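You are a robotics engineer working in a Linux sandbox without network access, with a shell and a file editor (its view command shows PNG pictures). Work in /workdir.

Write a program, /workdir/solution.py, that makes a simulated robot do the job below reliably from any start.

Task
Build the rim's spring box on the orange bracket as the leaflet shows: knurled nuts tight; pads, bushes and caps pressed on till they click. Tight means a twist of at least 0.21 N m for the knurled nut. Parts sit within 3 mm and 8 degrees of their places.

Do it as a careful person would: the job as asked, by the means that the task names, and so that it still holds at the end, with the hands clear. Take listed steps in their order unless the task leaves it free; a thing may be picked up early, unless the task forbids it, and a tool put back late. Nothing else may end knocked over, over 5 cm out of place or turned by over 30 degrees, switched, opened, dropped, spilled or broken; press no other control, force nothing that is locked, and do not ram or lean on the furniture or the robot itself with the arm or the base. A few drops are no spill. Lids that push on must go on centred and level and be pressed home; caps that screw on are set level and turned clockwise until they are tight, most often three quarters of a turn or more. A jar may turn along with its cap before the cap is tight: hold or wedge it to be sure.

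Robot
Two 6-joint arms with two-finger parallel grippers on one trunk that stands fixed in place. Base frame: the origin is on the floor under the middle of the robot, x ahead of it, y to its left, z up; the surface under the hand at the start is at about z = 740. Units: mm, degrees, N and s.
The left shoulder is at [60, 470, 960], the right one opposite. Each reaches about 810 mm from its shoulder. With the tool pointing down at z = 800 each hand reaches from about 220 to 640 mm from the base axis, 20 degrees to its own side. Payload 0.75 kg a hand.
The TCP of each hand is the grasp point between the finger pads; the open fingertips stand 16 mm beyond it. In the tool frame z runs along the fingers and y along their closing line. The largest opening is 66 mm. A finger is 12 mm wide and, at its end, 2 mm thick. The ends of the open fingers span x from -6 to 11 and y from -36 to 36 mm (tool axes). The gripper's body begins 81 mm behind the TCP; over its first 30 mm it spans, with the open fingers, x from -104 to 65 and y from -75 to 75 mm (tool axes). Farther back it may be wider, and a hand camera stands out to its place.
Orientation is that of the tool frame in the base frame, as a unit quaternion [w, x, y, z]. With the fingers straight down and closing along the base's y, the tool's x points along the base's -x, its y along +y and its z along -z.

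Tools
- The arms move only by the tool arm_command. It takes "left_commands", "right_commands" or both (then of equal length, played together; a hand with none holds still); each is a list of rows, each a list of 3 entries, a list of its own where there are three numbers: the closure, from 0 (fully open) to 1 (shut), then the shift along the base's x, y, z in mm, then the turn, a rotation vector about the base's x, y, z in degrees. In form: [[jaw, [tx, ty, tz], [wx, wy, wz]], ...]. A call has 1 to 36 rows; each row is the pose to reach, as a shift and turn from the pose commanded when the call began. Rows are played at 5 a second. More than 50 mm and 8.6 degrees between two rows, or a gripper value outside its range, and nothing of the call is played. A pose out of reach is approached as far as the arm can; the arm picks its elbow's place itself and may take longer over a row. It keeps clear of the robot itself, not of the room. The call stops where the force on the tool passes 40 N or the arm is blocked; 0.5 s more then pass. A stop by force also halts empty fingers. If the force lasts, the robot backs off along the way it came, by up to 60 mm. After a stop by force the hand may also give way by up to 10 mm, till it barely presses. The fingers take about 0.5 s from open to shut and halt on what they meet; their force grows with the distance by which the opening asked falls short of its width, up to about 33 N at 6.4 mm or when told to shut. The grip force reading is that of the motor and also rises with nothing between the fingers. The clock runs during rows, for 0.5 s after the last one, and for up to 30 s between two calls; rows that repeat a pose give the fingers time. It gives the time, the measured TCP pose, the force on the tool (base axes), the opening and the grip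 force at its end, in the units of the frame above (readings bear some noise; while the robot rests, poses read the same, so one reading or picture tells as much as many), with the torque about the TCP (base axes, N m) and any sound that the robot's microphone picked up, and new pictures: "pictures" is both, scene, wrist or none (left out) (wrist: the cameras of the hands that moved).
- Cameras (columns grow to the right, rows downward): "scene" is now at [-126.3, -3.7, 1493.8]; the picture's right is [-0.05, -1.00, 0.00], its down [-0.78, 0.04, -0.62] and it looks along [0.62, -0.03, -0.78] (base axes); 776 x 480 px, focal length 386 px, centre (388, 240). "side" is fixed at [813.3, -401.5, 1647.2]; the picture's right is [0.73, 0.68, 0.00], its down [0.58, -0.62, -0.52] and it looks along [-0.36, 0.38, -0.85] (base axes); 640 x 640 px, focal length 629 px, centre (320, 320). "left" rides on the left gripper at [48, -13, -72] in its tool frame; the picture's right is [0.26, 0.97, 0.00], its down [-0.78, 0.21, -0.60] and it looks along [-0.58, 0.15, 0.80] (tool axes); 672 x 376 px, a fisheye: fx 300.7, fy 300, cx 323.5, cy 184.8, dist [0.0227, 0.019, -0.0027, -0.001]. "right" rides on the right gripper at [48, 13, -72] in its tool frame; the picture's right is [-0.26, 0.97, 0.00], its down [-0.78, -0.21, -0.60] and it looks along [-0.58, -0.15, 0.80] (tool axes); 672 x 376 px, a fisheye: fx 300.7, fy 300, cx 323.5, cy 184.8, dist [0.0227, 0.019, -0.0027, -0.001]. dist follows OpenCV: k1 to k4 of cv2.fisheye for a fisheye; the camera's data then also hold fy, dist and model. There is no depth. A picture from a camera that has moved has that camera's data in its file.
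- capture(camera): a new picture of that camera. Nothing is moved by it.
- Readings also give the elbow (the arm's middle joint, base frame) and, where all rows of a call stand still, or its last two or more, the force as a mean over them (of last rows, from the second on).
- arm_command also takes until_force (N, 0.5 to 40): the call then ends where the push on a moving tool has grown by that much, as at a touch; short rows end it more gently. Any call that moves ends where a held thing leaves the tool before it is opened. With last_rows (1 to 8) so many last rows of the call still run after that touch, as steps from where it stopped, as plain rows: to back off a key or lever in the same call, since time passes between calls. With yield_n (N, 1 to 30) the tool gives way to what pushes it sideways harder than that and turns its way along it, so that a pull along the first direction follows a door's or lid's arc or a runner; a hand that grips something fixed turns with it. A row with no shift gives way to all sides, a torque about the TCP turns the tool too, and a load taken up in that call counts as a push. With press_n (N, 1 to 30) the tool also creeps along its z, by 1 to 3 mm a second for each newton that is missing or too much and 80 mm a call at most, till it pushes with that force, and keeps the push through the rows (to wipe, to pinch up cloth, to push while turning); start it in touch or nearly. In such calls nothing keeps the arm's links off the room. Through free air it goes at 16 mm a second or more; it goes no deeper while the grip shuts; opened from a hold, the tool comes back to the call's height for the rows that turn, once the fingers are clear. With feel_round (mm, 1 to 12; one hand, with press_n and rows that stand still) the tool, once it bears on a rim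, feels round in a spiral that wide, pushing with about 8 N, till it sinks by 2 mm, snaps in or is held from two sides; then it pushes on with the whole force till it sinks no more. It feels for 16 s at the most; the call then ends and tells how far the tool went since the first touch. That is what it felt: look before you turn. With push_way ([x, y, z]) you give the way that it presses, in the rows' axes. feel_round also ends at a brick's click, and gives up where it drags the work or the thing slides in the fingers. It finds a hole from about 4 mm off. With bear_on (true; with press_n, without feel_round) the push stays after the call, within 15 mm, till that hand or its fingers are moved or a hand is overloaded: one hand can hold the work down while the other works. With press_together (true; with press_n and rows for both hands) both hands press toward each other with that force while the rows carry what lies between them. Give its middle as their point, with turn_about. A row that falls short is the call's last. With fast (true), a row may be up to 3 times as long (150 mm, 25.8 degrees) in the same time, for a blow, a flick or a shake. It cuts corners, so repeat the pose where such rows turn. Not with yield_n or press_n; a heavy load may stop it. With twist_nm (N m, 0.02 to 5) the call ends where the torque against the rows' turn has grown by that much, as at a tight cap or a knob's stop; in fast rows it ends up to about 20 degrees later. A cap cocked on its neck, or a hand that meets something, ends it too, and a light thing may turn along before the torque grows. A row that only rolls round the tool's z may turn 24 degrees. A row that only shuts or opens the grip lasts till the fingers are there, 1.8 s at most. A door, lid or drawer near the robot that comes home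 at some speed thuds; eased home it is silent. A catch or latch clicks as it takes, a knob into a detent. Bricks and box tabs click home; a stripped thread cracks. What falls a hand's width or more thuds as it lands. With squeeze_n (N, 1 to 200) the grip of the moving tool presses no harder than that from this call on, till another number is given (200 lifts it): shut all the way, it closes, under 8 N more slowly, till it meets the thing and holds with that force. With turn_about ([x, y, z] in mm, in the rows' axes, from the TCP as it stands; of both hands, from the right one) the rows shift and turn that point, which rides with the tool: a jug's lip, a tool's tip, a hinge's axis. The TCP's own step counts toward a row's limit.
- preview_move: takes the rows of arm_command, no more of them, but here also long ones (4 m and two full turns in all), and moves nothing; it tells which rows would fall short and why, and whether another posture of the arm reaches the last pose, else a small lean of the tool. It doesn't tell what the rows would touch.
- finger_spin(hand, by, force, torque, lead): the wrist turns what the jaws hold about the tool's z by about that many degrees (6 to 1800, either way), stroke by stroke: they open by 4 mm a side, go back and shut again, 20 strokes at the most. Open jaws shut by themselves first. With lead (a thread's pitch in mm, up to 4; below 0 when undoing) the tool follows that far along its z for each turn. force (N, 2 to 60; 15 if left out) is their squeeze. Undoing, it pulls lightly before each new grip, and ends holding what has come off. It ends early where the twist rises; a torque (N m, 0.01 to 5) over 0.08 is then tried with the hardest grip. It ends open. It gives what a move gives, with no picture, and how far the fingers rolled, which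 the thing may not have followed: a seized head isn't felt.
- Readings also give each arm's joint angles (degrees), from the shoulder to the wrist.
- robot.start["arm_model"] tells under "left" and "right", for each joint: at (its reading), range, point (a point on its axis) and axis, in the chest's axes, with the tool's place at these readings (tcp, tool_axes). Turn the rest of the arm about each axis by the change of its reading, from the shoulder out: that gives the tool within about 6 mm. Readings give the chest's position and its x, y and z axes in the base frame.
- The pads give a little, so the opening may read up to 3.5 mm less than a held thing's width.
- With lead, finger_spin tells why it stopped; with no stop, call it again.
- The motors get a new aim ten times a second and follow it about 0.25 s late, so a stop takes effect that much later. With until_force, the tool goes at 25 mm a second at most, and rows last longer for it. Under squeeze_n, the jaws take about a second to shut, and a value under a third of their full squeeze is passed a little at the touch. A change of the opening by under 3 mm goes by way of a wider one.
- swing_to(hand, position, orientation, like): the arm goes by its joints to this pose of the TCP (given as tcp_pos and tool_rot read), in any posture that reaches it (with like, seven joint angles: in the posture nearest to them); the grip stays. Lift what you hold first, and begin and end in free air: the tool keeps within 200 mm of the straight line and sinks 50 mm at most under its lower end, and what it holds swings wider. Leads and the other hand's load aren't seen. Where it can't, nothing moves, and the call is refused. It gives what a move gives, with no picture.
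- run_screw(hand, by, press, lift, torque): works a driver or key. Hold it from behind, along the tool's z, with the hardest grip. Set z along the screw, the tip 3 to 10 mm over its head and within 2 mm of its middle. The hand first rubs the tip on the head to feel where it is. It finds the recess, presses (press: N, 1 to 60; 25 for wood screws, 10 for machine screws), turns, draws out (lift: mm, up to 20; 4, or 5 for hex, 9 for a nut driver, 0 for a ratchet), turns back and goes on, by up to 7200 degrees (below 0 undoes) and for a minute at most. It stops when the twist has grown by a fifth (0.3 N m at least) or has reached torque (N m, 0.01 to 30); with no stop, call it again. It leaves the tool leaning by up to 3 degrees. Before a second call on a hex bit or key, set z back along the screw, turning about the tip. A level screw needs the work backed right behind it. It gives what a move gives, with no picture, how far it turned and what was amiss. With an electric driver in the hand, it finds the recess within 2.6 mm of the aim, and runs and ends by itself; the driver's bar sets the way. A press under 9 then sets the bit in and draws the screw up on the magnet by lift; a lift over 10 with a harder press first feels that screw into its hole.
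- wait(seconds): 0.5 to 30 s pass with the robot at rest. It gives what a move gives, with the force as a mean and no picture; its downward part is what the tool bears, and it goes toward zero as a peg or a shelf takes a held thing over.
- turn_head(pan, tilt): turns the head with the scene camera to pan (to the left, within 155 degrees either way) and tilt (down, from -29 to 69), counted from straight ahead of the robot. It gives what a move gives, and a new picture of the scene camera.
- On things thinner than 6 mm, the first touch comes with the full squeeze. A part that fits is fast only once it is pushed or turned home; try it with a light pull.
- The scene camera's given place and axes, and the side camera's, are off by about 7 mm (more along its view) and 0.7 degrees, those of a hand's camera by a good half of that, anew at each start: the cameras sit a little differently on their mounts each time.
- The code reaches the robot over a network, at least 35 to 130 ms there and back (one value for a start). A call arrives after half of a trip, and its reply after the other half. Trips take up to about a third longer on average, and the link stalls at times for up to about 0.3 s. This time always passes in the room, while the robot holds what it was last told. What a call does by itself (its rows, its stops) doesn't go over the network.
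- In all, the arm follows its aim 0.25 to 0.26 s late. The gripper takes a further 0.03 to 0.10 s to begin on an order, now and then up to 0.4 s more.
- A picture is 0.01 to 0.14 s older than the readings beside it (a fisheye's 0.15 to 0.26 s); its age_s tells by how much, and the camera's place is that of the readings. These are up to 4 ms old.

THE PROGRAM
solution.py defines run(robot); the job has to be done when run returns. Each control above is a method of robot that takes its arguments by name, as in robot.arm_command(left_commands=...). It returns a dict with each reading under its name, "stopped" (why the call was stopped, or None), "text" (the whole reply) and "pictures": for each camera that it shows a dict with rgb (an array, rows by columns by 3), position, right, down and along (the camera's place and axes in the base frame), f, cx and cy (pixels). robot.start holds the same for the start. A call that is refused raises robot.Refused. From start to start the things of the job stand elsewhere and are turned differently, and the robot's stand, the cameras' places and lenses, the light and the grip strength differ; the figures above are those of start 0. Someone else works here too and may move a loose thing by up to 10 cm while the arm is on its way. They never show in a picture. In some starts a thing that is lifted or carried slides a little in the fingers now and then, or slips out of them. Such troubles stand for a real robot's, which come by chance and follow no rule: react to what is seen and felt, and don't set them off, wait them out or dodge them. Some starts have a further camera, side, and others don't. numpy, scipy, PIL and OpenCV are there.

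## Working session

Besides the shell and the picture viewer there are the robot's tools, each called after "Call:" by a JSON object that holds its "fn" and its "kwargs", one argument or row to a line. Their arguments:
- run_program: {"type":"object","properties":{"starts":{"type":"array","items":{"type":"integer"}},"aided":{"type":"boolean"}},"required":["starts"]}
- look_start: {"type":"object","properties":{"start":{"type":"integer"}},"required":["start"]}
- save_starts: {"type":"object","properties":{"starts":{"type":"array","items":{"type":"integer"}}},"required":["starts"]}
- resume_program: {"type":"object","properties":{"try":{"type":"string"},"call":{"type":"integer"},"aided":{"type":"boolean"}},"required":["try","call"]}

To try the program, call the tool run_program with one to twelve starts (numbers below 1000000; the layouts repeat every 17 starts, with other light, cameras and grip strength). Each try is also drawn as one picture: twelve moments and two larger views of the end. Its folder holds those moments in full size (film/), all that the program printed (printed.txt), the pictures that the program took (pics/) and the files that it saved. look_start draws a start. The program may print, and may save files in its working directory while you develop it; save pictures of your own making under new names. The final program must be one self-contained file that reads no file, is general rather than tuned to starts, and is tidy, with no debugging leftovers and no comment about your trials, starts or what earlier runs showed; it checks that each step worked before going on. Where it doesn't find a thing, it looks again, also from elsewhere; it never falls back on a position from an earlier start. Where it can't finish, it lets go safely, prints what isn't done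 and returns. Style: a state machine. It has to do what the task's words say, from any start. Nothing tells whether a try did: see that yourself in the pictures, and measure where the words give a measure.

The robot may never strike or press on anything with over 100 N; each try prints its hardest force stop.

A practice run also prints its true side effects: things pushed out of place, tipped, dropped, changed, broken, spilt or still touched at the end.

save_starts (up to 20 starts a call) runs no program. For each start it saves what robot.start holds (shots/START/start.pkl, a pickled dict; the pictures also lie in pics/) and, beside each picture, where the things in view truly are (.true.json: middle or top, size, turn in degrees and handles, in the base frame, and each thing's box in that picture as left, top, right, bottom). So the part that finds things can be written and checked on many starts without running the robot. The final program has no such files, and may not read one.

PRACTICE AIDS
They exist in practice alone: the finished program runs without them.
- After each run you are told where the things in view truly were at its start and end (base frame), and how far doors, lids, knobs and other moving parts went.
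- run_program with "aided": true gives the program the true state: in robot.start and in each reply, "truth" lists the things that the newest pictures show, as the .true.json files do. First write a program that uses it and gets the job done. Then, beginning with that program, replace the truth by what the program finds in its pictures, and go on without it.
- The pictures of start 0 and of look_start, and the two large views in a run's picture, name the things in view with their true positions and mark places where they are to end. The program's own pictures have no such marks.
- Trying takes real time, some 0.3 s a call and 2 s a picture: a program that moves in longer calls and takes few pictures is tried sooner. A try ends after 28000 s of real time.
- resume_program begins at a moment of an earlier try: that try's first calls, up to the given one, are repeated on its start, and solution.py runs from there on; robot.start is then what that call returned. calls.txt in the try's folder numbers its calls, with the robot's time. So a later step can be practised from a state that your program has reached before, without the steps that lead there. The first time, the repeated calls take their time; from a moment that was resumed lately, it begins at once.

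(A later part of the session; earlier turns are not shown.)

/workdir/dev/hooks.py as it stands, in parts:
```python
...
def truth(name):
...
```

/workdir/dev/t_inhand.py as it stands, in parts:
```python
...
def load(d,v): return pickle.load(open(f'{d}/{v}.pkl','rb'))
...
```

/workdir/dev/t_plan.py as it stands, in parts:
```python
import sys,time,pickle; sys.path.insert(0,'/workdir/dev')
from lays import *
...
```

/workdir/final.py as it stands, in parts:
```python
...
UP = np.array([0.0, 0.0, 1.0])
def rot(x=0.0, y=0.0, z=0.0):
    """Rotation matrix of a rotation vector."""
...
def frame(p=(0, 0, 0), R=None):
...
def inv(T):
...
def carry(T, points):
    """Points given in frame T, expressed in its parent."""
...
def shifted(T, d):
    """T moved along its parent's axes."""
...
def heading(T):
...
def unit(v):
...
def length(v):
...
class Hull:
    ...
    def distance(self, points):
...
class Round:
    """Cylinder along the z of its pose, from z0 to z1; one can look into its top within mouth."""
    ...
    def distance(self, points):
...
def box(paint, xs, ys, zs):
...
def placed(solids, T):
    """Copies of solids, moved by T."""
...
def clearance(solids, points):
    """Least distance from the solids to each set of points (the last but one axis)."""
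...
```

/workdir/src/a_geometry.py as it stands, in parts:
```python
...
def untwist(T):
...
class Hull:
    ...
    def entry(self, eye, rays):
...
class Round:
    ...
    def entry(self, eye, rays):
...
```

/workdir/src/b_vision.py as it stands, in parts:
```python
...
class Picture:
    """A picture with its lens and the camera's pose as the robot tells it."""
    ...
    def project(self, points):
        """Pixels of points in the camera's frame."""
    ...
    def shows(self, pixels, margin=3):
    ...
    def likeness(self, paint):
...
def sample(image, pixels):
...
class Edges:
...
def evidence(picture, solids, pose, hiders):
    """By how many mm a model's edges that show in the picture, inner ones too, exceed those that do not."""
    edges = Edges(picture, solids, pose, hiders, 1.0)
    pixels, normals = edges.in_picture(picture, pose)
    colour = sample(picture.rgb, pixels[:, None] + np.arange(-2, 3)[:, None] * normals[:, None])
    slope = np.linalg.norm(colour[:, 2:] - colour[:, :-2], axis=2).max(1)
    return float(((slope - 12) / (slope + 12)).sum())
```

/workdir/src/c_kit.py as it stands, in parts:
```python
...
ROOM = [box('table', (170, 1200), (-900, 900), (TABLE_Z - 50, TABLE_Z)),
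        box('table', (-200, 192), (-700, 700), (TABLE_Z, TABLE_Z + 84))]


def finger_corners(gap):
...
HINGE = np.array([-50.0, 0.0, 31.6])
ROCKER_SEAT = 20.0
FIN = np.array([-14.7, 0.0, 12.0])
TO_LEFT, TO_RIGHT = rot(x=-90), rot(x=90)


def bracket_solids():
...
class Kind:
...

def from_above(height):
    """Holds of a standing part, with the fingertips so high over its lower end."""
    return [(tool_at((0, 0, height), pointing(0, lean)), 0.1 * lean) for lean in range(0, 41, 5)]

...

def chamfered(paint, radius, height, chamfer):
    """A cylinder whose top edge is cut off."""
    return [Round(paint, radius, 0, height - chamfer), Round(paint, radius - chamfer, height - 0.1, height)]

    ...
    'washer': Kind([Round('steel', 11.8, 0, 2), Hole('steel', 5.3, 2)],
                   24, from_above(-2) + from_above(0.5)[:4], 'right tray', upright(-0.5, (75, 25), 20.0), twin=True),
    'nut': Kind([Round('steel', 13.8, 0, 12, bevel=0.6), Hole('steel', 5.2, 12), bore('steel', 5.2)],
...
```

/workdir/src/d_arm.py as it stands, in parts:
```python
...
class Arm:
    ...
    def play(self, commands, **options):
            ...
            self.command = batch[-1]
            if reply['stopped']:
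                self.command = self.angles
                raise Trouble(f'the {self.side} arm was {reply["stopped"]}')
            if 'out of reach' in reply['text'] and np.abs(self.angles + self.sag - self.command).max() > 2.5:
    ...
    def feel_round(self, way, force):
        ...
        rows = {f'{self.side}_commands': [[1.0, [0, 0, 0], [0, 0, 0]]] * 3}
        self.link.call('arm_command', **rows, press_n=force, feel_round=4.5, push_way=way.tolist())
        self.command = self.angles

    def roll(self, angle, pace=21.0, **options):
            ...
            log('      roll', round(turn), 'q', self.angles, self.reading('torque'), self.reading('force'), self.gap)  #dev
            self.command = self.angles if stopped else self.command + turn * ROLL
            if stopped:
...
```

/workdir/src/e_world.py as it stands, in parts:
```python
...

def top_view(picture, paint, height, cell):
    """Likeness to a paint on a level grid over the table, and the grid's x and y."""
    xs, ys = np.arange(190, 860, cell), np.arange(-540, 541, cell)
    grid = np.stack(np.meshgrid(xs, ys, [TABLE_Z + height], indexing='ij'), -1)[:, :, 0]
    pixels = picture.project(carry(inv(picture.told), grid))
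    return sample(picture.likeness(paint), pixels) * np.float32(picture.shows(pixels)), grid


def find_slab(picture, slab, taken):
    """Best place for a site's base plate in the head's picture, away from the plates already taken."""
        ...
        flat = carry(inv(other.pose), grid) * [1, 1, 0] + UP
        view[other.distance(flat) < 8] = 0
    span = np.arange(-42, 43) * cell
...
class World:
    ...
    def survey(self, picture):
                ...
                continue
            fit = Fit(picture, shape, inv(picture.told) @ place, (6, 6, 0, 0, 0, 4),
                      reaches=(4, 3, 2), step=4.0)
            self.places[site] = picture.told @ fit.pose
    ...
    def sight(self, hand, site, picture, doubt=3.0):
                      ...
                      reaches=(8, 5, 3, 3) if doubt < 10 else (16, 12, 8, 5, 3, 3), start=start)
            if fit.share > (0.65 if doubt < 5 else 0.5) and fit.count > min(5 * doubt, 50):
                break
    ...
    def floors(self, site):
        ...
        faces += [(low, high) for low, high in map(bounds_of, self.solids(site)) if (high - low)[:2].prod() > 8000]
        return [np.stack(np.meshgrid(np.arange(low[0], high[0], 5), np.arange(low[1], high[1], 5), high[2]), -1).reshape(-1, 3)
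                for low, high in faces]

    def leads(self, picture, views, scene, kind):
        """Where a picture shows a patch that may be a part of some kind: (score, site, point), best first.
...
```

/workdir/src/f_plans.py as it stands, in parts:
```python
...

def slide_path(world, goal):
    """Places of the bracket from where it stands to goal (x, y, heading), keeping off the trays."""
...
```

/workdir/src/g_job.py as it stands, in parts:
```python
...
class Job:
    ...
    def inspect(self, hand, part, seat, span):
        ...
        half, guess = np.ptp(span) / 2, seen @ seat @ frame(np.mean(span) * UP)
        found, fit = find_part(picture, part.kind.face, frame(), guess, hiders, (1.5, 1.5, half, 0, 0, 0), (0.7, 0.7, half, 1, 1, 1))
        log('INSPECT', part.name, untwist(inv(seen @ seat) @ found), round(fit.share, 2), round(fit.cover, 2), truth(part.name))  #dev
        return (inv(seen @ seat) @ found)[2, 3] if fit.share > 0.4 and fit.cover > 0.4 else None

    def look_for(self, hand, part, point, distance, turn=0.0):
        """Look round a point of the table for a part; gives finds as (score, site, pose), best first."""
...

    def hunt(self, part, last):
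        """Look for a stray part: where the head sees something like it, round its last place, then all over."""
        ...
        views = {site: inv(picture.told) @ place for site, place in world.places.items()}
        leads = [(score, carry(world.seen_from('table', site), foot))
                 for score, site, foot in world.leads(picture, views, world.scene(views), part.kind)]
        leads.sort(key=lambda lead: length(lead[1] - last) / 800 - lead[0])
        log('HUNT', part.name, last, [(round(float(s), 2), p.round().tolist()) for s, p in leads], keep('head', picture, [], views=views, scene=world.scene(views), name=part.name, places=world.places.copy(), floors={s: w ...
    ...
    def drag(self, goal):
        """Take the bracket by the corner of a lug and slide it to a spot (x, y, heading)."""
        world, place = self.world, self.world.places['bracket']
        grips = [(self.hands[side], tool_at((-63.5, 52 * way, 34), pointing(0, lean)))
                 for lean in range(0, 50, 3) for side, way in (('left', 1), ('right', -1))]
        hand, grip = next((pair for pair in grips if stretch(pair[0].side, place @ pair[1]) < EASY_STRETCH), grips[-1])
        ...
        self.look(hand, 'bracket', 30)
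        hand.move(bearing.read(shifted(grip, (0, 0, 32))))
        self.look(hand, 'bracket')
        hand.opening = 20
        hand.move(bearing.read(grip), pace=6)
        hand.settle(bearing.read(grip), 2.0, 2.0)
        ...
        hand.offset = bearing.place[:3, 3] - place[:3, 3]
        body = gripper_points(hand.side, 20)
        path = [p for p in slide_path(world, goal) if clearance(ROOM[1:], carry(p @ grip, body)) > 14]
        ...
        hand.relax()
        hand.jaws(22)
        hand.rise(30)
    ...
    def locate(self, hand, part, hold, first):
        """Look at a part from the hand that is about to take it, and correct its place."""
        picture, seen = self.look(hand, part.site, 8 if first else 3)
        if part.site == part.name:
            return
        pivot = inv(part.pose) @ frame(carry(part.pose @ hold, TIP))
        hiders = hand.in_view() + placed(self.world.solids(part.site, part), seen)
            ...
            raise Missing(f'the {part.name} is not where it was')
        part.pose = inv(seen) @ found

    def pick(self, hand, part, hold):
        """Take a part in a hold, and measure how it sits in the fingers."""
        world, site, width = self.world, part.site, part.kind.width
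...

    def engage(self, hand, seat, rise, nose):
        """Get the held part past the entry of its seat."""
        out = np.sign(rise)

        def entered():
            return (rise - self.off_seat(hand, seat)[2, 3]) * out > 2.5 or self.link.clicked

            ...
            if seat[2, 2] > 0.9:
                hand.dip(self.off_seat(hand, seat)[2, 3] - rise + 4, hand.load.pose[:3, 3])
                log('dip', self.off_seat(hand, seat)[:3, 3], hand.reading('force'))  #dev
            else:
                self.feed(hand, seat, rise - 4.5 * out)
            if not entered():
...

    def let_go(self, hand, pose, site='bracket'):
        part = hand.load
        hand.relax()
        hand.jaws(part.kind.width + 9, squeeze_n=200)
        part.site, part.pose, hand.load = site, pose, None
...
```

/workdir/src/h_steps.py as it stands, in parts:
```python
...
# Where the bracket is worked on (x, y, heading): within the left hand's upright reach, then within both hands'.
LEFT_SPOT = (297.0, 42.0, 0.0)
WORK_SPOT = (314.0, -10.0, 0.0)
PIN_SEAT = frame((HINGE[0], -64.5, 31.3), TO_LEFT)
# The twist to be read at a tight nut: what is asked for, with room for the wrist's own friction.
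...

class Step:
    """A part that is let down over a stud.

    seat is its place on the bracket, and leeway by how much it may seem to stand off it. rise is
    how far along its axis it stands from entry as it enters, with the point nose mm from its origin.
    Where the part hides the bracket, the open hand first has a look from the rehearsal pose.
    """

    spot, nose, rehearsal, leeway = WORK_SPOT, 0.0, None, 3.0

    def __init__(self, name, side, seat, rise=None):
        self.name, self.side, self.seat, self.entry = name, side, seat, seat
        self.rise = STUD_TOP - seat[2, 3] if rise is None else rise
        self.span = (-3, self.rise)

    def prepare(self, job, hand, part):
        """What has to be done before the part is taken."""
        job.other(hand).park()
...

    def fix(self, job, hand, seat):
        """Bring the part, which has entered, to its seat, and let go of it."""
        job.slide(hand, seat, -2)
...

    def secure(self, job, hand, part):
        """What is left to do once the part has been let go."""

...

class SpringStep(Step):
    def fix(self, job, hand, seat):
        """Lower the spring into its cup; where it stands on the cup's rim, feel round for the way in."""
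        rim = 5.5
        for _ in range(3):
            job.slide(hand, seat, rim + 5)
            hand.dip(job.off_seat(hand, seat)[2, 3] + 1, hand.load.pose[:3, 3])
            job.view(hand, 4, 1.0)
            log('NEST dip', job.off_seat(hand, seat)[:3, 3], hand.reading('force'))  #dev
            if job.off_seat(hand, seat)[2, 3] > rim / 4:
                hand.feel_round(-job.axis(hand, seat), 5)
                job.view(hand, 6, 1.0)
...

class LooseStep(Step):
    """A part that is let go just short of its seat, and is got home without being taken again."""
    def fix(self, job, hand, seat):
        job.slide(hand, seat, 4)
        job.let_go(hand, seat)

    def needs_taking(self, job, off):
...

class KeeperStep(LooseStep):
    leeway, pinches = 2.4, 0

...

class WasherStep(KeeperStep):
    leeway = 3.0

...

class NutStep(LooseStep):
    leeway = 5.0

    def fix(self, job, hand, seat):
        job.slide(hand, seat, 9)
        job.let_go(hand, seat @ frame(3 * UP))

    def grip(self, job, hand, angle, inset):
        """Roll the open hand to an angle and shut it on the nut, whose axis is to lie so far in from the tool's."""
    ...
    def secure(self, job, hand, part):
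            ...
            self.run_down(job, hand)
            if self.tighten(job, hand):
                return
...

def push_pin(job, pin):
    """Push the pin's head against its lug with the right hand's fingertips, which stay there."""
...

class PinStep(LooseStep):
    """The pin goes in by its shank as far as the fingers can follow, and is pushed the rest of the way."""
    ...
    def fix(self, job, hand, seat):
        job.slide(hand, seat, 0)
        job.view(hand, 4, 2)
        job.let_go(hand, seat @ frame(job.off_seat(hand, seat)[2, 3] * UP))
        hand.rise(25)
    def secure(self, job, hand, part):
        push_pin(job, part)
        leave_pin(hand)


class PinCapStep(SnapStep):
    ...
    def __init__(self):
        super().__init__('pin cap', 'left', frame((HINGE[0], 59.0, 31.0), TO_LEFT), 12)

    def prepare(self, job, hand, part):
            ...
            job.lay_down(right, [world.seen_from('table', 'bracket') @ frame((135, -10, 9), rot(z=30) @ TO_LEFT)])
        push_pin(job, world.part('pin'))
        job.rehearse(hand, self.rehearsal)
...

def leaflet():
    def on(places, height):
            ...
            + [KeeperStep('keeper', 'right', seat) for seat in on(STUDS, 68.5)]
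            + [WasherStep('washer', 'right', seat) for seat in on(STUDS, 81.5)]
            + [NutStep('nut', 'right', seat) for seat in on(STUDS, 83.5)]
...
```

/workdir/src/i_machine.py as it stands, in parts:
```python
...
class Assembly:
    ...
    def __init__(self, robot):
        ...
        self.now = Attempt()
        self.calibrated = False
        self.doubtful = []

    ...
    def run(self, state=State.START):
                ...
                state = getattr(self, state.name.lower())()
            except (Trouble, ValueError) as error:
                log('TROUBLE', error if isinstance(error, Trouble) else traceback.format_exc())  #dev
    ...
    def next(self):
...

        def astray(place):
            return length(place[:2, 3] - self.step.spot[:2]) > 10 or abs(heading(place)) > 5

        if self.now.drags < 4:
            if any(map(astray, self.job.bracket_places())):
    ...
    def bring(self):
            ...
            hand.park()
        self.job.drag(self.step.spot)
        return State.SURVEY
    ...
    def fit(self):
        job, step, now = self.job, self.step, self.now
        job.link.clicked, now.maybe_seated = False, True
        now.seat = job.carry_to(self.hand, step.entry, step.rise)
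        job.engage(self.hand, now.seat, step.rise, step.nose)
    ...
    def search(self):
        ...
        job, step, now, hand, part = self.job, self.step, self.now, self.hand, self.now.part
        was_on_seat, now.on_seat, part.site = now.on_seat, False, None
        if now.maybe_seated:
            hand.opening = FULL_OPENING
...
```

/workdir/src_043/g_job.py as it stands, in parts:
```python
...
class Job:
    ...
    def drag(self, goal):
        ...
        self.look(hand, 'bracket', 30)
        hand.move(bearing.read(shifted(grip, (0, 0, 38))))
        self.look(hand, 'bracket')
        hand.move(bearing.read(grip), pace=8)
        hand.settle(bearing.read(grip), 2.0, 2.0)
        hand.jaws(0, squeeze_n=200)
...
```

View /workdir/m.png

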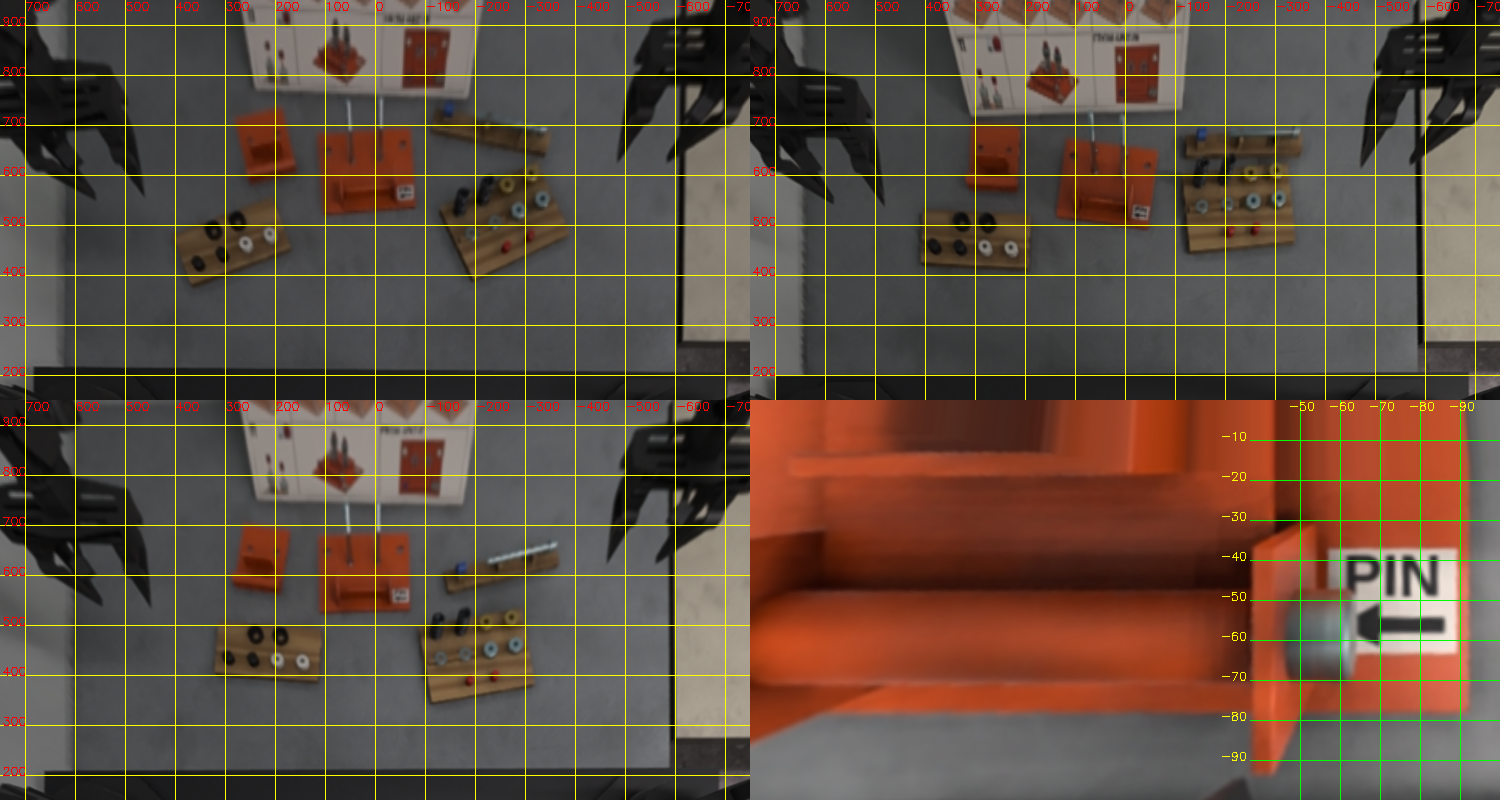

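```bash
cd /workdir; cp -r src src_044; cat > /tmp/ed.py <<'E'
def sub(f,a,b,n=1):
    p='/workdir/src/'+f; t=open(p).read()
    assert t.count(a)>=1,(f,a)
    assert n==0 or t.count(a)==n,(f,a,t.count(a))
    open(p,'w').write(t.replace(a,b))
def block(f,start,end,new):
    p='/workdir/src/'+f; t=open(p).read()
    i=t.index(start); j=t.index(end,i+1) if end else len(t)
    open(p,'w').write(t[:i]+new+t[j:])
E
cp /tmp/ed.py dev/ed.py; cat > /tmp/e1.py <<'E'
import sys; sys.path.insert(0,'/workdir/dev')
from ed import *
# --- vision
sub('b_vision.py',"""    edges = Edges(picture, solids, pose, hiders, 1.0)
""","""    edges = Edges(picture, solids, pose, hiders, 1.0)
    if not len(edges.points):
        return 0.0
""")
# --- kit
sub('c_kit.py',"""TO_LEFT, TO_RIGHT = rot(x=-90), rot(x=90)
""","""TO_LEFT, TO_RIGHT = rot(x=-90), rot(x=90)
LABEL = box('white', (-63.5, -37), (-89, -57), (0, 4))
""")
sub('c_kit.py','''def chamfered(paint, radius, height, chamfer):
    """A cylinder whose top edge is cut off."""
    return [Round(paint, radius, 0, height - chamfer), Round(paint, radius - chamfer, height - 0.1, height)]''',
'''def chamfered(paint, radius, height, drop):
    """A cylinder whose top edge is cut off."""
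    return [Round(paint, radius, 0, height - drop), Round(paint, radius - 2, height - 0.1, height)]''')
sub('c_kit.py',"from_above(-2) + from_above(0.5)[:4], 'right tray'","from_above(-2.5) + from_above(0.5, 45)[:4], 'right tray'")
sub('c_kit.py',"def from_above(height):","def from_above(height, cost=0.0):")
sub('c_kit.py',"pointing(0, lean)), 0.1 * lean) for lean in range(0, 41, 5)]","pointing(0, lean)), cost + 0.1 * lean) for lean in range(0, 41, 5)]")
sub('c_kit.py',"""        box('table', (-200, 192), (-700, 700), (TABLE_Z, TABLE_Z + 84))]
""","""        box('table', (-200, 192), (-700, 700), (TABLE_Z, TABLE_Z + 84))]
HAND_BULK = box('finger', (-120, 90), (-100, 100), (-300, 40))
""")
# --- arm
sub('d_arm.py',"""            if reply['stopped']:
                self.command = self.angles
""","""            if reply['stopped']:
                self.command = self.angles + self.sag
""")
sub('d_arm.py',"""push_way=way.tolist())
        self.command = self.angles
""","""push_way=way.tolist())
        self.command = self.angles + self.sag
""")
sub('d_arm.py',"self.command = self.angles if stopped else","self.command = self.angles + self.sag if stopped else")
# --- world
block('e_world.py','def top_view','def find_slab','''def top_view(picture, paint, height, cell):
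    """Likeness to a paint on a level grid over the table, from -0.5 to 0.5 and 0 where unseen; and the grid."""
    xs, ys = np.arange(224, 860, cell), np.arange(-540, 541, cell)
    grid = np.stack(np.meshgrid(xs, ys, [TABLE_Z + height], indexing='ij'), -1)[:, :, 0]
    pixels = picture.project(carry(inv(picture.told), grid))
    return (sample(picture.likeness(paint), pixels) - 0.5) * np.float32(picture.shows(pixels)), grid


''')
sub('e_world.py',"view[other.distance(flat) < 8] = 0","view[other.distance(flat) < 8] = -0.5")
sub('e_world.py',"""(6, 6, 0, 0, 0, 4),
                      reaches""","""(6, 6, 0, 0, 0, 4), placed(ROOM[1:], inv(picture.told)),
                      reaches""")
sub('e_world.py',"fit.count > min(5 * doubt, 50)","fit.count > min(4 * doubt, 50)")
block('e_world.py',"        return [np.stack(np.meshgrid(np.arange(low[0]","    def leads",'''        floors = [np.stack(np.meshgrid(np.arange(low[0], high[0], 5), np.arange(low[1], high[1], 5), high[2]), -1).reshape(-1, 3)
                  for low, high in faces]
        return [points[LABEL.distance(points) > 9] if site == 'bracket' else points for points in floors]

''')
# --- plans
sub('f_plans.py','''def slide_path(world, goal):''','''def free_spot(world, spot):
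    """The place (x, y, heading) nearest to a spot at which the bracket keeps off the trays."""
    others, edge = plates(world, 'bracket'), footprint(SITE_SHAPES['bracket'][0]) * [1, 1, 0.5]
    changes = np.array([(x, y, 0) for x in range(-12, 1, 3) for y in range(-9, 10, 3)], float)
    room = clearance(others, np.array([carry(standing(*(spot + change)), edge) for change in changes]))
    return spot + changes[np.argmin((changes ** 2).sum(1) + 4 * np.maximum(12 - room, 0) ** 2)]


def slide_path(world, goal):''')
# --- job
sub('g_job.py',"""        found, fit = find_part(picture, part.kind.face, frame(), guess, hiders, (1.5, 1.5, half, 0, 0, 0), (0.7, 0.7, half, 1, 1, 1))
""","""        doubt, slack = (1.5, 1.5, half, 0, 0, 0), (0.7, 0.7, half, 1, 1, 1)
        if part.name == 'spring':
            doubt, slack = (3, 3, min(half, 9), 6, 6, 0), (2, 2, half, 4, 4, 1)
            guess = seen @ seat @ frame(3 * UP)
        found, fit = find_part(picture, part.kind.face, frame(), guess, hiders, doubt, slack)
""")
sub('g_job.py',"""    def hunt(self, part, last):""",'''    def still_there(self, part):
        """Whether a part lies just where it is thought to."""
        point = self.world.on_table(part.site, part.pose, part)
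        hand = self.nearer_hand(point)
        hand.opening = FULL_OPENING
        hand.travel(self.viewpoint(hand, 'table', point, 60 + 0.25 * part.kind.height))
        try:
            return self.locate(hand, part, part.kind.tumbling_holds()[0], True) > 0.6
        except Trouble:
            return False

    def hunt(self, part, last):''')
sub('g_job.py',"""        leads = [(score, carry(world.seen_from('table', site), foot))
                 for score, site, foot in world.leads(picture, views, world.scene(views), part.kind)]
""","""        scene = world.scene(views) + [placed([HAND_BULK], inv(picture.told) @ hand.pose)[0] for hand in self.hands.values()]
        leads = [(score, carry(world.seen_from('table', site), foot))
                 for score, site, foot in world.leads(picture, views, scene, part.kind)]
""")
sub('g_job.py','''"""Take the bracket by the corner of a lug and slide it to a spot (x, y, heading)."""
        world, place = self.world, self.world.places['bracket']
        grips = [(self.hands[side], tool_at((-63.5, 52 * way, 34), pointing(0, lean)))
''','''"""Take the bracket by a lug, at its corner once the hinge is in the way, and slide it to a spot (x, y, heading)."""
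        world, place = self.world, self.world.places['bracket']
        x, z, opening = (-35.5, 31, 20) if world.part('rocker').fitted else (-50, 27, 36)
        grips = [(self.hands[side], tool_at((x, 52 * way, z), pointing(0, lean)))
''')
sub('g_job.py',"""        hand.move(bearing.read(shifted(grip, (0, 0, 32))))
        self.look(hand, 'bracket')
        hand.opening = 20
""","""        hand.move(bearing.read(shifted(grip, (0, 0, 38))))
        self.look(hand, 'bracket')
        hand.opening = opening
""")
sub('g_job.py',"body = gripper_points(hand.side, 20)","body = gripper_points(hand.side, opening)")
sub('g_job.py',"hand.jaws(22)","hand.jaws(opening)")
sub('g_job.py','''"""Look at a part from the hand that is about to take it, and correct its place."""
        picture, seen = self.look(hand, part.site, 8 if first else 3)
        if part.site == part.name:
            return
''','''"""Look at a part from the hand that is about to take it, and correct its place; gives how well it fits."""
        picture, seen = self.look(hand, part.site, 8 if first else 3)
        if part.site == part.name:
            return 1.0
''')
sub('g_job.py',"""        part.pose = inv(seen) @ found

""","""        part.pose = inv(seen) @ found
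        return fit.share

""")
# --- steps
sub('h_steps.py',"WORK_SPOT = (314.0, -10.0, 0.0)","WORK_SPOT = (312.0, -13.0, 0.0)")
sub('h_steps.py',"LEFT_SPOT = (297.0, 42.0, 0.0)","LEFT_SPOT = (300.0, 43.0, 0.0)")
sub('h_steps.py',"PIN_SEAT = frame((HINGE[0], -64.5, 31.3), TO_LEFT)","PIN_SEAT = frame((HINGE[0], -66.0, 31.3), TO_LEFT)")
sub('h_steps.py',"""    def fix(self, job, hand, seat):
        \"\"\"Bring the part, which has entered""",'''    def steady(self, job):
        """What the other hand has to do while the part is fitted."""

    def fix(self, job, hand, seat):
        """Bring the part, which has entered''')
block('h_steps.py','class SpringStep','class LooseStep','''class SpringStep(Step):
    rim = 5.5

    def fix(self, job, hand, seat):
        """The spring has much play on its stud, so it is lined up once more over the rim of its cup."""
        job.slide(hand, seat, self.rim + 12)
        job.engage(hand, seat, self.rim, 0.0, 3.8)
        super().fix(job, hand, seat)


''')
block('h_steps.py','    def grip(self, job, hand, angle, inset)','    def secure(self, job, hand, part):\n        for _ in range(4)','''    def grip(self, job, hand):
        """Roll the open hand back and shut it on the nut."""
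        job.look(hand, 'bracket', 8)
        hand.roll(-155)
        bearing, point = job.world.bearing(hand, 'bracket'), TIP_ON_AXIS + (1.6, 0, 0)
        level = pointing(heading(bearing.local(hand.pose)) + 180)
        hand.settle(bearing.read(tool_at(self.seat[:3, 3] + 4.5 * UP, level, point)), 1.1, 2.5, point)
        hand.jaws(0, rows=5, squeeze_n=200)
        log('nut gap', hand.gap, carry(bearing.local(hand.pose), point))  #dev
        if hand.gap < 22:
            raise Missing('the nut is not on its stud')

    def run_down(self, job, hand):
        """Turn the nut down its thread, stroke by stroke, till it stops; it is then still held."""
        hand.rise()
        hand.opening = 44
        hand.true_up()
        hand.travel(self.over_stud(job, hand, STUD_TOP + 12, 0, TIP_ON_AXIS))
        for stroke in range(14):
            self.grip(job, hand)
            for _ in range(3 * (stroke < 2)):
                if hand.push(-UP, 4) > 5:
                    break
            if hand.roll(115, 10, twist_nm=0.17):
                return
            if stroke < 2:
                hand.relax()
            hand.jaws(44)
        raise Trouble('the nut does not come to its seat')

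    def tighten(self, hand):
        """Turn on by small steps till the twist is enough, and let go; gives whether it is."""
        torques, end = [0.0], min(hand.command[5] + 75, 170)
        while hand.command[5] < end and torques[-1] < TIGHT_NM:
            hand.roll(hand.command[5] + (4.0 if torques[-1] < 0.2 else 2.0))
            torques.append(-hand.pose[:3, 2] @ hand.reading('torque'))
        log('TORQUE', np.round(torques, 2).tolist(), truth('nut'))  #dev
        hand.jaws(44)
        return np.mean(torques[-2:]) > 0.85 * TIGHT_NM

''')
sub('h_steps.py',"self.tighten(job, hand)","self.tighten(hand)")
block('h_steps.py','def push_pin','class PinStep','''class PinPusher:
    """The right hand, as it pushes the pin's head against its lug with its fingertips."""

    opening = 7.0

    def __init__(self, job):
        self.job, self.hand, self.pin = job, job.hands['right'], job.world.part('pin')
        self.bearing = job.world.bearing(self.hand, 'bracket')

    def behind(self, off):
        """The tool's pose with the fingertips so far along the pin's axis from the seated head."""
        return tool_at(carry(PIN_SEAT, (0, 1.5, off)), pointing(90, 25), TIP_CORNER)

    def tips(self):
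        """Where the fingertips are, from the middle of the seated head."""
        return carry(inv(PIN_SEAT) @ self.bearing.local(self.hand.pose), TIP_CORNER)

    def come_behind(self):
        off = (inv(PIN_SEAT) @ self.pin.pose)[2, 3]
        self.job.rehearse(self.hand, shifted(self.behind(off - 15), 18 * UP))
        seen = self.job.inspect(self.hand, self.pin, PIN_SEAT, (-90, 3))
        start = self.bearing.read(self.behind(min(off if seen is None else seen, 0) - 12))
        self.hand.move(shifted(start, 20 * UP))
        self.hand.jaws(self.opening)
        self.hand.move(start, pace=5, learn=0.7)
        self.hand.settle(start, 1.5, 2.0, TIP_CORNER)

    def push_home(self):
        """Push till the head stops, and stay there."""
        for _ in range(3):
            if self.hand.gap > self.opening + 3 or length(self.tips()) > 20:
                self.come_behind()
            self.job.look(self.hand, 'bracket', 8)
            while self.tips()[2] < -1.2 and length(self.tips()[:2]) < 8:
                before = self.tips()[2]
                self.hand.move(self.bearing.read(self.behind(min(before + 18, 1.0))), pace=4, learn=0)
                self.job.look(self.hand, 'bracket', 8)
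                log('push pin', self.tips(), self.hand.reading('force'), truth('pin'))  #dev
                if self.tips()[2] - before < min(-0.4 * before, 6):
                    break
            if abs(self.tips()[2]) < 3 and length(self.tips()[:2]) < 8:
                self.pin.pose = PIN_SEAT
                return
            self.leave()
        raise Trouble('the pin does not go home')

    def leave(self):
        self.hand.relax()
        self.hand.move(self.hand.pose @ frame((6, 0, -22)), pace=6)
        self.hand.jaws(FULL_OPENING)


''')
sub('h_steps.py',"""        push_pin(job, part)
        leave_pin(hand)
""","""        pusher = PinPusher(job)
        pusher.push_home()
        pusher.leave()
""")
sub('h_steps.py',"""frame((HINGE[0], 59.0, 31.0), TO_LEFT), 12)
""","""frame((HINGE[0], 59.0, 31.0), TO_LEFT), 9)
        self.entry = shifted(self.seat, 0.9 * UP)
""")
block('h_steps.py',"        push_pin(job, world.part('pin'))",'def leaflet','''        self.steady(job)
        job.rehearse(hand, self.rehearsal)

    def steady(self, job):
        PinPusher(job).push_home()

    def secure(self, job, hand, part):
        hand.rise(25)
        self.steady(job)
        PinPusher(job).leave()


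''')
sub('g_job.py','''    def engage(self, hand, seat, rise, nose):
        """Get the held part past the entry of its seat."""
''','''    def engage(self, hand, seat, rise, nose, depth=2.5):
        """Get the held part some depth past the entry of its seat."""
''')
sub('g_job.py',"* out > 2.5 or self.link.clicked","* out > depth or self.link.clicked")
sub('g_job.py',"[2, 3] - rise + 4, hand.load","[2, 3] - rise + depth + 1.5, hand.load")
sub('g_job.py',"self.feed(hand, seat, rise - 4.5 * out)","self.feed(hand, seat, rise - (depth + 2) * out)")
# --- machine
sub('i_machine.py',"except (Trouble, ValueError) as error:","except (Trouble, ValueError, LookupError, cv2.error) as error:")
sub('i_machine.py',"""        self.calibrated = False
""","""        self.spots = {}
        self.calibrated = False
""")
sub('i_machine.py',"""        def astray(place):
            return length(place[:2, 3] - self.step.spot[:2]) > 10 or abs(heading(place)) > 5

""","""        spot = self.spots.setdefault(self.step.spot, free_spot(self.world, self.step.spot))

        def astray(place):
            miss = place[:2, 3] - spot[:2]
            if not self.world.part('rocker').fitted:
                return length(miss) > 10 or abs(heading(place)) > 5
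            return length(miss) > 25 or miss @ unit(spot[:2] - SHOULDERS['right'][:2]) > 15 or abs(heading(place)) > 10

""")
sub('i_machine.py',"self.job.drag(self.step.spot)","self.job.drag(self.spots[self.step.spot])")
sub('i_machine.py',"""        job.link.clicked, now.maybe_seated = False, True
""","""        step.steady(job)
        job.link.clicked, now.maybe_seated = False, True
""")
sub('i_machine.py',"""        was_on_seat, now.on_seat, part.site = now.on_seat, False, None
""","""        if part.site not in (None, 'rocker') and not (now.maybe_seated or part.strayed) and job.still_there(part):
            return State.NEXT
        was_on_seat, now.on_seat, part.site = now.on_seat, False, None
""")
E
python3 /tmp/e1.py && python3 build.py && python3 -c "import ast;ast.parse(open('final.py').read())" && cd /tmp && python3 /workdir/dev/t_plan.py 0 2 10 15
```

```text
2389 lines
0 bush 4, bush 4, pad 13, pad 14, rocker 23, pin 9, capend 14, lay 4, pin ca 32, cup 4, cup 7, spring 8, spring 4, keeper 2, keeper 0, washer 52, washer 50, nut 3, nut 0, thread 19, thread 17 3.2
2 bush 4, bush 4, pad 13, pad 14, rocker 48, pin 13, capend 23, lay 4, pin ca 32, cup 3, cup 7, spring 7, spring 4, keeper 2, keeper 0, washer 52, washer 50, nut 3, nut 0, thread 19, thread 17 3.2
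10 bush 4, bush 3, pad 13, pad 14, rocker 26, pin 6, capend 5, lay 4, pin ca 32, cup 3, cup 7, spring 7, spring 4, keeper 2, keeper 0, washer 52, washer 50, nut 3, nut 0, thread 19, thread 17 3.3
15 bush 4, bush 4, pad 13, pad 14, rocker 35, pin 10, capend 8, lay 4, pin ca 32, cup 4, cup 7, spring 7, spring 4, keeper 2, keeper 0, washer 52, washer 50, nut 3, nut 0, thread 19, thread 17 3.3
```

```bash
cd /tmp; cat > /tmp/t5.py <<'E'
import sys,time,pickle; sys.path.insert(0,'/workdir/dev')
from lays import *
from h_steps import *
class H:
    def __init__(s,side): s.side=side; s.bearings={}; s.offset=np.zeros(3); s.skew=np.eye(3)
w=world(0); h=H('right')
for st in leaflet():
    w.places['bracket']=standing(*st.spot); h.bearings.clear()
    p=w.part(st.name)
    if st.name=='washer':
        for hold,pen in p.kind.holds:
            t,c=best_approach(w,h,p.site,p,p.pose,hold); t2,c2=best_approach(w,h,'bracket',p,st.entry,hold,st.rise)
            print(carry(hold,TIP),pen,round(c),round(heading(t@hold)),round(c2))
        break
    p.site,p.pose,p.fitted='bracket',st.seat,True
E
python3 /tmp/t5.py
```

```text
[ 0.   0.  -2.5] 0.0 6 -90 135
[ 0.   0.  -2.5] 0.5 7 -90 134
[ 0.   0.  -2.5] 1.0 8 -90 136
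[ 0.   0.  -2.5] 1.5 10 -90 137
[ 0.   0.  -2.5] 2.0 11 -90 138
[ 0.   0.  -2.5] 2.5 13 -90 139
[ 0.   0.  -2.5] 3.0 14 -90 141
[ 0.   0.  -2.5] 3.5 16 -90 144
[ 0.   0.  -2.5] 4.0 17 -90 146
[0.  0.  0.5] 45.0 0 -138 7
[0.  0.  0.5] 45.5 1 -138 6
[0.  0.  0.5] 46.0 3 -138 8
[0.  0.  0.5] 46.5 4 -138 9
```

```bash
cd /workdir; cat > /tmp/e2.py <<'E'
import sys; sys.path.insert(0,'/workdir/dev')
from ed import *
block('h_steps.py','class Step:','    def prepare','''class Step:
    """A part that is let down over a stud.

    seat is its place on the bracket, and leeway by how much it may seem to stand off it. The hand
    aims at entry, which may be some mm short of the seat. rise is how far along its axis the part
    stands from entry as it enters, with the point nose mm from its origin. Where the part hides
    the bracket, the open hand first has a look from the rehearsal pose.
    """

    spot, short, nose, rehearsal, leeway = WORK_SPOT, 0.0, 0.0, None, 3.0

    def __init__(self, name, side, seat, rise=None):
        self.name, self.side, self.seat, self.entry = name, side, seat, seat @ frame(self.short * UP)
        self.rise = STUD_TOP - self.entry[2, 3] if rise is None else rise
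        self.span = (-3, self.rise + self.short)

''')
sub('h_steps.py',"""        job.slide(hand, seat, 4)
        job.let_go(hand, seat)
""","""        job.slide(hand, seat, 0)
        job.let_go(hand, self.seat)
""")
sub('h_steps.py',"leeway, pinches = 2.4, 0","short, leeway, pinches = 4.0, 2.4, 0")
sub('h_steps.py',"""class WasherStep(KeeperStep):
    leeway = 3.0""","""class WasherStep(KeeperStep):
    short, leeway = 5.0, 3.0""")
sub('h_steps.py',"""    leeway = 5.0

    def fix(self, job, hand, seat):
        job.slide(hand, seat, 9)
        job.let_go(hand, seat @ frame(3 * UP))
""","""    short, leeway = 9.0, 5.0
""")
E
python3 /tmp/e2.py; cd /tmp;  python3 /workdir/dev/t_plan.py 0 3 12; cat > /tmp/t6.py <<'E'
import sys,pickle,glob,re; sys.path.insert(0,'/workdir/src'); sys.path.insert(0,'/workdir/dev')
import os; os.chdir('/tmp')
from i_machine import *
import time
for s,ids in ((4,(245,248)),(7,(255,)),(2,())):
  d=f'/workdir/runs/044_start{s}/'
  L=open(d+'log.txt').read().split('\n')
  for k,l in enumerate(L):
    if 'INSPECT spring' in l:
        v=re.search(r'v\d+_part',L[k-1]).group(0); a=pickle.load(open(d+v+'.pkl','rb')); p=Picture(a['data'],a['gains'])
        solids,pose,hid=a['items'][0]; g=a['guess']; half=6
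        off0=float(re.findall(r'-?\d+\.\d*',l.split('spring')[1])[2]); g=g@frame((0,0,(inv(g)@pose)[2,3]-off0))
        t=time.time(); f,fit=find_part(p,KINDS['spring'].face,frame(),g@frame(3*UP),hid,(3,3,6,6,6,0),(2,2,6,4,4,1))
        print(s,v,untwist(inv(g)@f),round(fit.share,2),round(fit.cover,2),round(time.time()-t,2),l.split('spring')[1][:90])
E
python3 /tmp/t6.py; cd /workdir; python3 dev/show.py 044_start4 2 2 crop=200,130,520,370 raw 245 over 245
```

```text
0 bush 4, bush 4, pad 13, pad 14, rocker 23, pin 9, capend 14, lay 4, pin ca 32, cup 4, cup 7, spring 8, spring 4, keeper 2, keeper 0, washer 12, washer 11, nut 3, nut 0, thread 19, thread 17 2.1
3 bush 4, bush 4, pad 13, pad 14, rocker 37, pin 5, capend 3, lay 4, pin ca 32, cup 3, cup 7, spring 7, spring 4, keeper 2, keeper 0, washer 13, washer 12, nut 3, nut 0, thread 19, thread 17 2.0
12 bush 4, bush 3, pad 13, pad 14, rocker 33, pin 10, capend 23, lay 4, pin ca 32, cup 3, cup 7, spring 7, spring 4, keeper 2, keeper 0, washer 12, washer 11, nut 3, nut 0, thread 19, thread 17 2.2
4 v219_part [ 2.6 -3.3  0.1 -2.3 -4.2  0. ] 0.79 0.97 1.04  [ 0.  -0.7 -1.   0.9  0.  -0. ] 0.72 0.9 TRUE [340.0,32.0,791.0] [543.0,-198.0,774.0]
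4 v245_part [-3.9  0.  -1.9  5.5 -6.1  0. ] 0.77 0.93 1.06  [-1.3  1.2  1.9 -1.6 -1.6 -0. ] 0.24 0.94 TRUE [339.0,29.0,791.0] [335.0,-23.0,808.0]
4 v248_part [-1.5  2.3  6.7  6.6  5.4 -0. ] 0.83 0.9 1.08  [ 0.3 -0.5 -4.9  0.6  0.4  0. ] 0.35 0.94 TRUE [339.0,30.0,791.0] [337.0,-25.0,796.0]T9
7 v232_part [ 0.1 -1.5  1.6 -0.6 -0.2  0. ] 0.94 0.96 1.01  [ 0.1 -0.4  0.9  0.5  0.3 -0. ] 0.94 0.96 TRUE [355.0,14.0,791.0] [592.0,-199.0,774.0]
7 v255_part [-3.7 -2.6 -2.1  6.4 -5.8  0. ] 0.71 0.82 1.02  [-0.5  0.3 -0.2 -0.3 -0.4 -0. ] 0.86 0.95 TRUE [355.0,13.0,791.0] [353.0,-42.0,791.0]
2 v211_part [ 2.2 -3.7  0.8 -1.9 -6.1  0. ] 0.78 0.97 1.17  [-0.5 -0.6 -1.6  0.8 -0.5 -0. ] 0.81 0.97 TRUE [333.0,35.0,791.0] [513.0,-208.0,774.0]
2 v231_part [-0.6  0.1  0.5 -1.1  1.6 -0. ] 0.85 0.97 1.15  [-0.1  0.2  0.8 -0.5  0.5  0. ] 0.76 0.96 TRUE [333.0,36.0,791.0] [334.0,-17.0,791.0]
```

View /workdir/m.png

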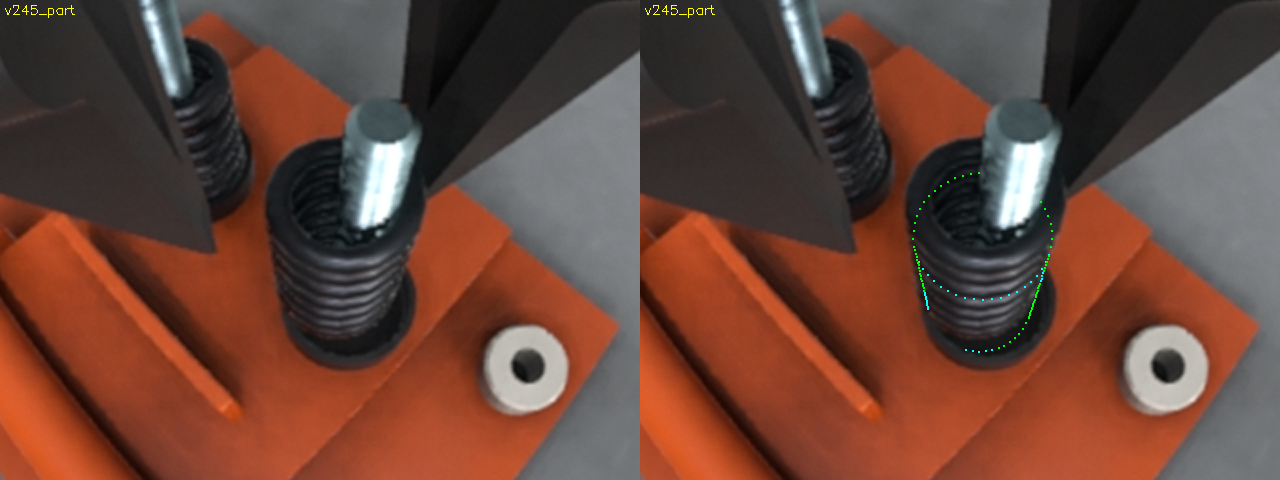

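```bash
cd /workdir; cat > /tmp/e3.py <<'E'
import sys; sys.path.insert(0,'/workdir/dev')
from ed import *
block('g_job.py',"        doubt, slack = (1.5, 1.5, half, 0, 0, 0)","    def look_for","""        found, fit = find_part(picture, part.kind.face, frame(), guess, hiders, (1.5, 1.5, half, 0, 0, 0), (0.7, 0.7, half, 1, 1, 1))
        log('INSPECT', part.name, untwist(inv(seen @ seat) @ found), round(fit.share, 2), round(fit.cover, 2), truth(part.name))  #dev
        if part.name == 'spring' and fit.share < 0.5:
            return CUP_RIM if fit.cover > 0.75 else None
        return (inv(seen @ seat) @ found)[2, 3] if fit.share > 0.4 and fit.cover > 0.4 else None

""")
sub('c_kit.py',"ROCKER_SEAT = 20.0\n","ROCKER_SEAT = 20.0\nCUP_RIM = 5.5\n")
block('h_steps.py','class SpringStep','class LooseStep','')
block('h_steps.py','class KeeperStep','class NutStep','''class StackStep(LooseStep):
    """A part of the spring's stack, which is shaken down by pinching if it stands high."""

    short, pinches = 5.0, 0

    def pinch(self, job, hand):
        """Pinch the spring crosswise, with the keeper if that is on, so that each drops into the part below."""
        self.pinches += 1
        hand.opening = 42
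        for roll in ((-90, 0) if self.pinches % 2 else (45, -45)):
            tool = self.over_stud(job, hand, 65, roll)
            hand.move(shifted(tool, 14 * UP), tool, pace=6)
            hand.settle(tool, 1.2, 1.5)
            hand.jaws(0, rows=5, squeeze_n=30)
            log('pinch gap', hand.gap, job.world.bearing(hand, 'bracket').local(hand.pose)[:3, 3])  #dev
            hand.jaws(42, squeeze_n=200)
        hand.rise(8)

    def secure(self, job, hand, part):
        if part.pose[2, 3] > self.seat[2, 3] + self.leeway:
            self.pinch(job, hand)


class SpringStep(StackStep):
    short = 0.0

    def fix(self, job, hand, seat):
        """The spring has much play on its stud, so it is lined up once more over the rim of its cup."""
        for _ in range(2):
            job.slide(hand, seat, CUP_RIM + 10)
            job.line_up(hand, seat, CUP_RIM, 0.0)
            hand.dip(job.off_seat(hand, seat)[2, 3] - 1, hand.load.pose[:3, 3])
            log('NEST dip', job.off_seat(hand, seat)[:3, 3], hand.reading('force'))  #dev
            if job.off_seat(hand, seat)[2, 3] < CUP_RIM - 2:
                break
        job.let_go(hand, self.seat, room=18)


class KeeperStep(StackStep):
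    short, leeway = 4.0, 2.4

    def secure(self, job, hand, part):
        self.pinch(job, hand)


''')
sub('h_steps.py',"[WasherStep(","[StackStep(")
sub('g_job.py',"def let_go(self, hand, pose, site='bracket'):","def let_go(self, hand, pose, site='bracket', room=9):")
sub('g_job.py',"hand.jaws(part.kind.width + 9, squeeze_n=200)","hand.jaws(part.kind.width + room, squeeze_n=200)")
sub('g_job.py','''    def engage(self, hand, seat, rise, nose, depth=2.5):
        """Get the held part some depth past the entry of its seat."""
''','''    def engage(self, hand, seat, rise, nose):
        """Get the held part past the entry of its seat."""
''')
sub('g_job.py',"* out > depth or self.link.clicked","* out > 2.5 or self.link.clicked")
sub('g_job.py',"[2, 3] - rise + depth + 1.5, hand.load","[2, 3] - rise + 4, hand.load")
sub('g_job.py',"self.feed(hand, seat, rise - (depth + 2) * out)","self.feed(hand, seat, rise - 4.5 * out)")
sub('h_steps.py',"job.let_go(hand, self.seat, room=18)","job.let_go(hand, self.seat, room=12)")
E
python3 /tmp/e3.py; grep -h "^\[.*place\|hold spring" runs/044_start[247]/log.txt | grep -A1 'hold spring' | cut -c1-100; cat > /tmp/t7.py <<'E'
import sys,pickle,glob,re; sys.path.insert(0,'/workdir/src'); sys.path.insert(0,'/workdir/dev')
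import os; os.chdir('/tmp'); open('log.txt','w')
from i_machine import *
# survey regression
for s in (1,):
  d=f'/workdir/runs/044_start{s}/'
  for f in sorted(glob.glob(d+'v*_survey.pkl'))[:9]:
    a=pickle.load(open(f,'rb')); p=Picture(a['data'],a['gains'])
    w=object.__new__(World); w.places={'table':frame(TABLE_Z*UP)}; w.parts=[Part(name, kind.tray, slot) for name, kind in KINDS.items() for slot in kind.slots]
    w.survey(p); tr=a['truth']; tr=tr.get('things',tr) if isinstance(tr,dict) else tr
    b=[t for t in tr if t['name']=='rim bracket'][0]; old=p.told@a['items'][0][1]
    print(os.path.basename(f),'new',w.places['bracket'][:2,3],round(heading(w.places['bracket']),1),'old',old[:2,3],round(heading(old),1),'true',b['centre'][:2],b['yaw']+90)
E
python3 /tmp/t7.py; python3 dev/show.py 044_start3 2 2 crop=200,100,520,370 over 190 044_start8:175 raw 190 044_start8:175
```

```text
[ 768.2 #432] hold spring tool [ 4.2 -9.4 47.9] 10.0
[ 785.2 #441] place [ 5.8 -8.8 65.8] 6.0
[ 817.6 #460] hold spring tool [ 0.  0. 30.] 4.0
[ 835.2 #469] place [-0.   0.2 60. ] 4.0
--
[ 837.3 #442] hold spring tool [ 4.2 -9.4 47.9] 11.0
[ 855.2 #451] place [ 6.  -8.8 65.8] 6.0
[ 897.0 #470] hold spring tool [0. 0. 6.] 4.0
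[ 914.4 #480] place [-0.   0.2 60. ] 4.0
[1040.0 #531] hold spring tool [  70.5    8.8 -151.2] 106.0
[1211.8 #584] hold spring tool [  77.3    1.1 -146.4] 172.0
[1349.0 #625] hold spring tool [  5.2 -19.5  29.7] 20.0
[ 134.6 #89] place [ 0.  0. 78.] 4.0
--
[ 824.4 #476] hold spring tool [ 4.2 -9.4 47.9] 14.0
[ 840.1 #485] place [ 5.7 -8.6 65.8] 7.0
[ 877.2 #502] hold spring tool [ 1.  -4.9 24. ] 10.0
[ 899.5 #513] place [ 2.7 -4.5 60. ] 6.0
v003_survey.pkl new [596.3  39.9] -6.8 old [596.2  39.9] -6.8 true [576.0, 32.0] -7.0
v027_survey.pkl new [313.9  36.8] 0.2 old [285.9  36.6] -0.1 true [269.0, 32.0] 0.0
v034_survey.pkl new [313.9  34.6] 1.0 old [313.6  34.7] 1.5 true [275.0, 29.0] 3.0
v040_survey.pkl new [315.3  42.2] 2.7 old [281.2  39.1] 7.3 true [264.0, 34.0] 7.0
v043_survey.pkl new [315.4  42.2] 2.8 old [281.2  39.1] 7.4 true [264.0, 34.0] 7.0
v063_survey.pkl new [315.4  42. ] 2.8 old [281.1  39.7] 7.5 true [264.0, 34.0] 7.0
v068_survey.pkl new [315.1  43. ] 2.2 old [313.4  43.6] 5.7 true [263.0, 35.0] 7.0
v073_survey.pkl new [314.9  43.4] 2.8 old [313.5  43.9] 5.1 true [263.0, 35.0] 7.0
v077_survey.pkl new [314.9  43.4] 2.8 old [313.5  43.8] 5.1 true [263.0, 35.0] 7.0
```

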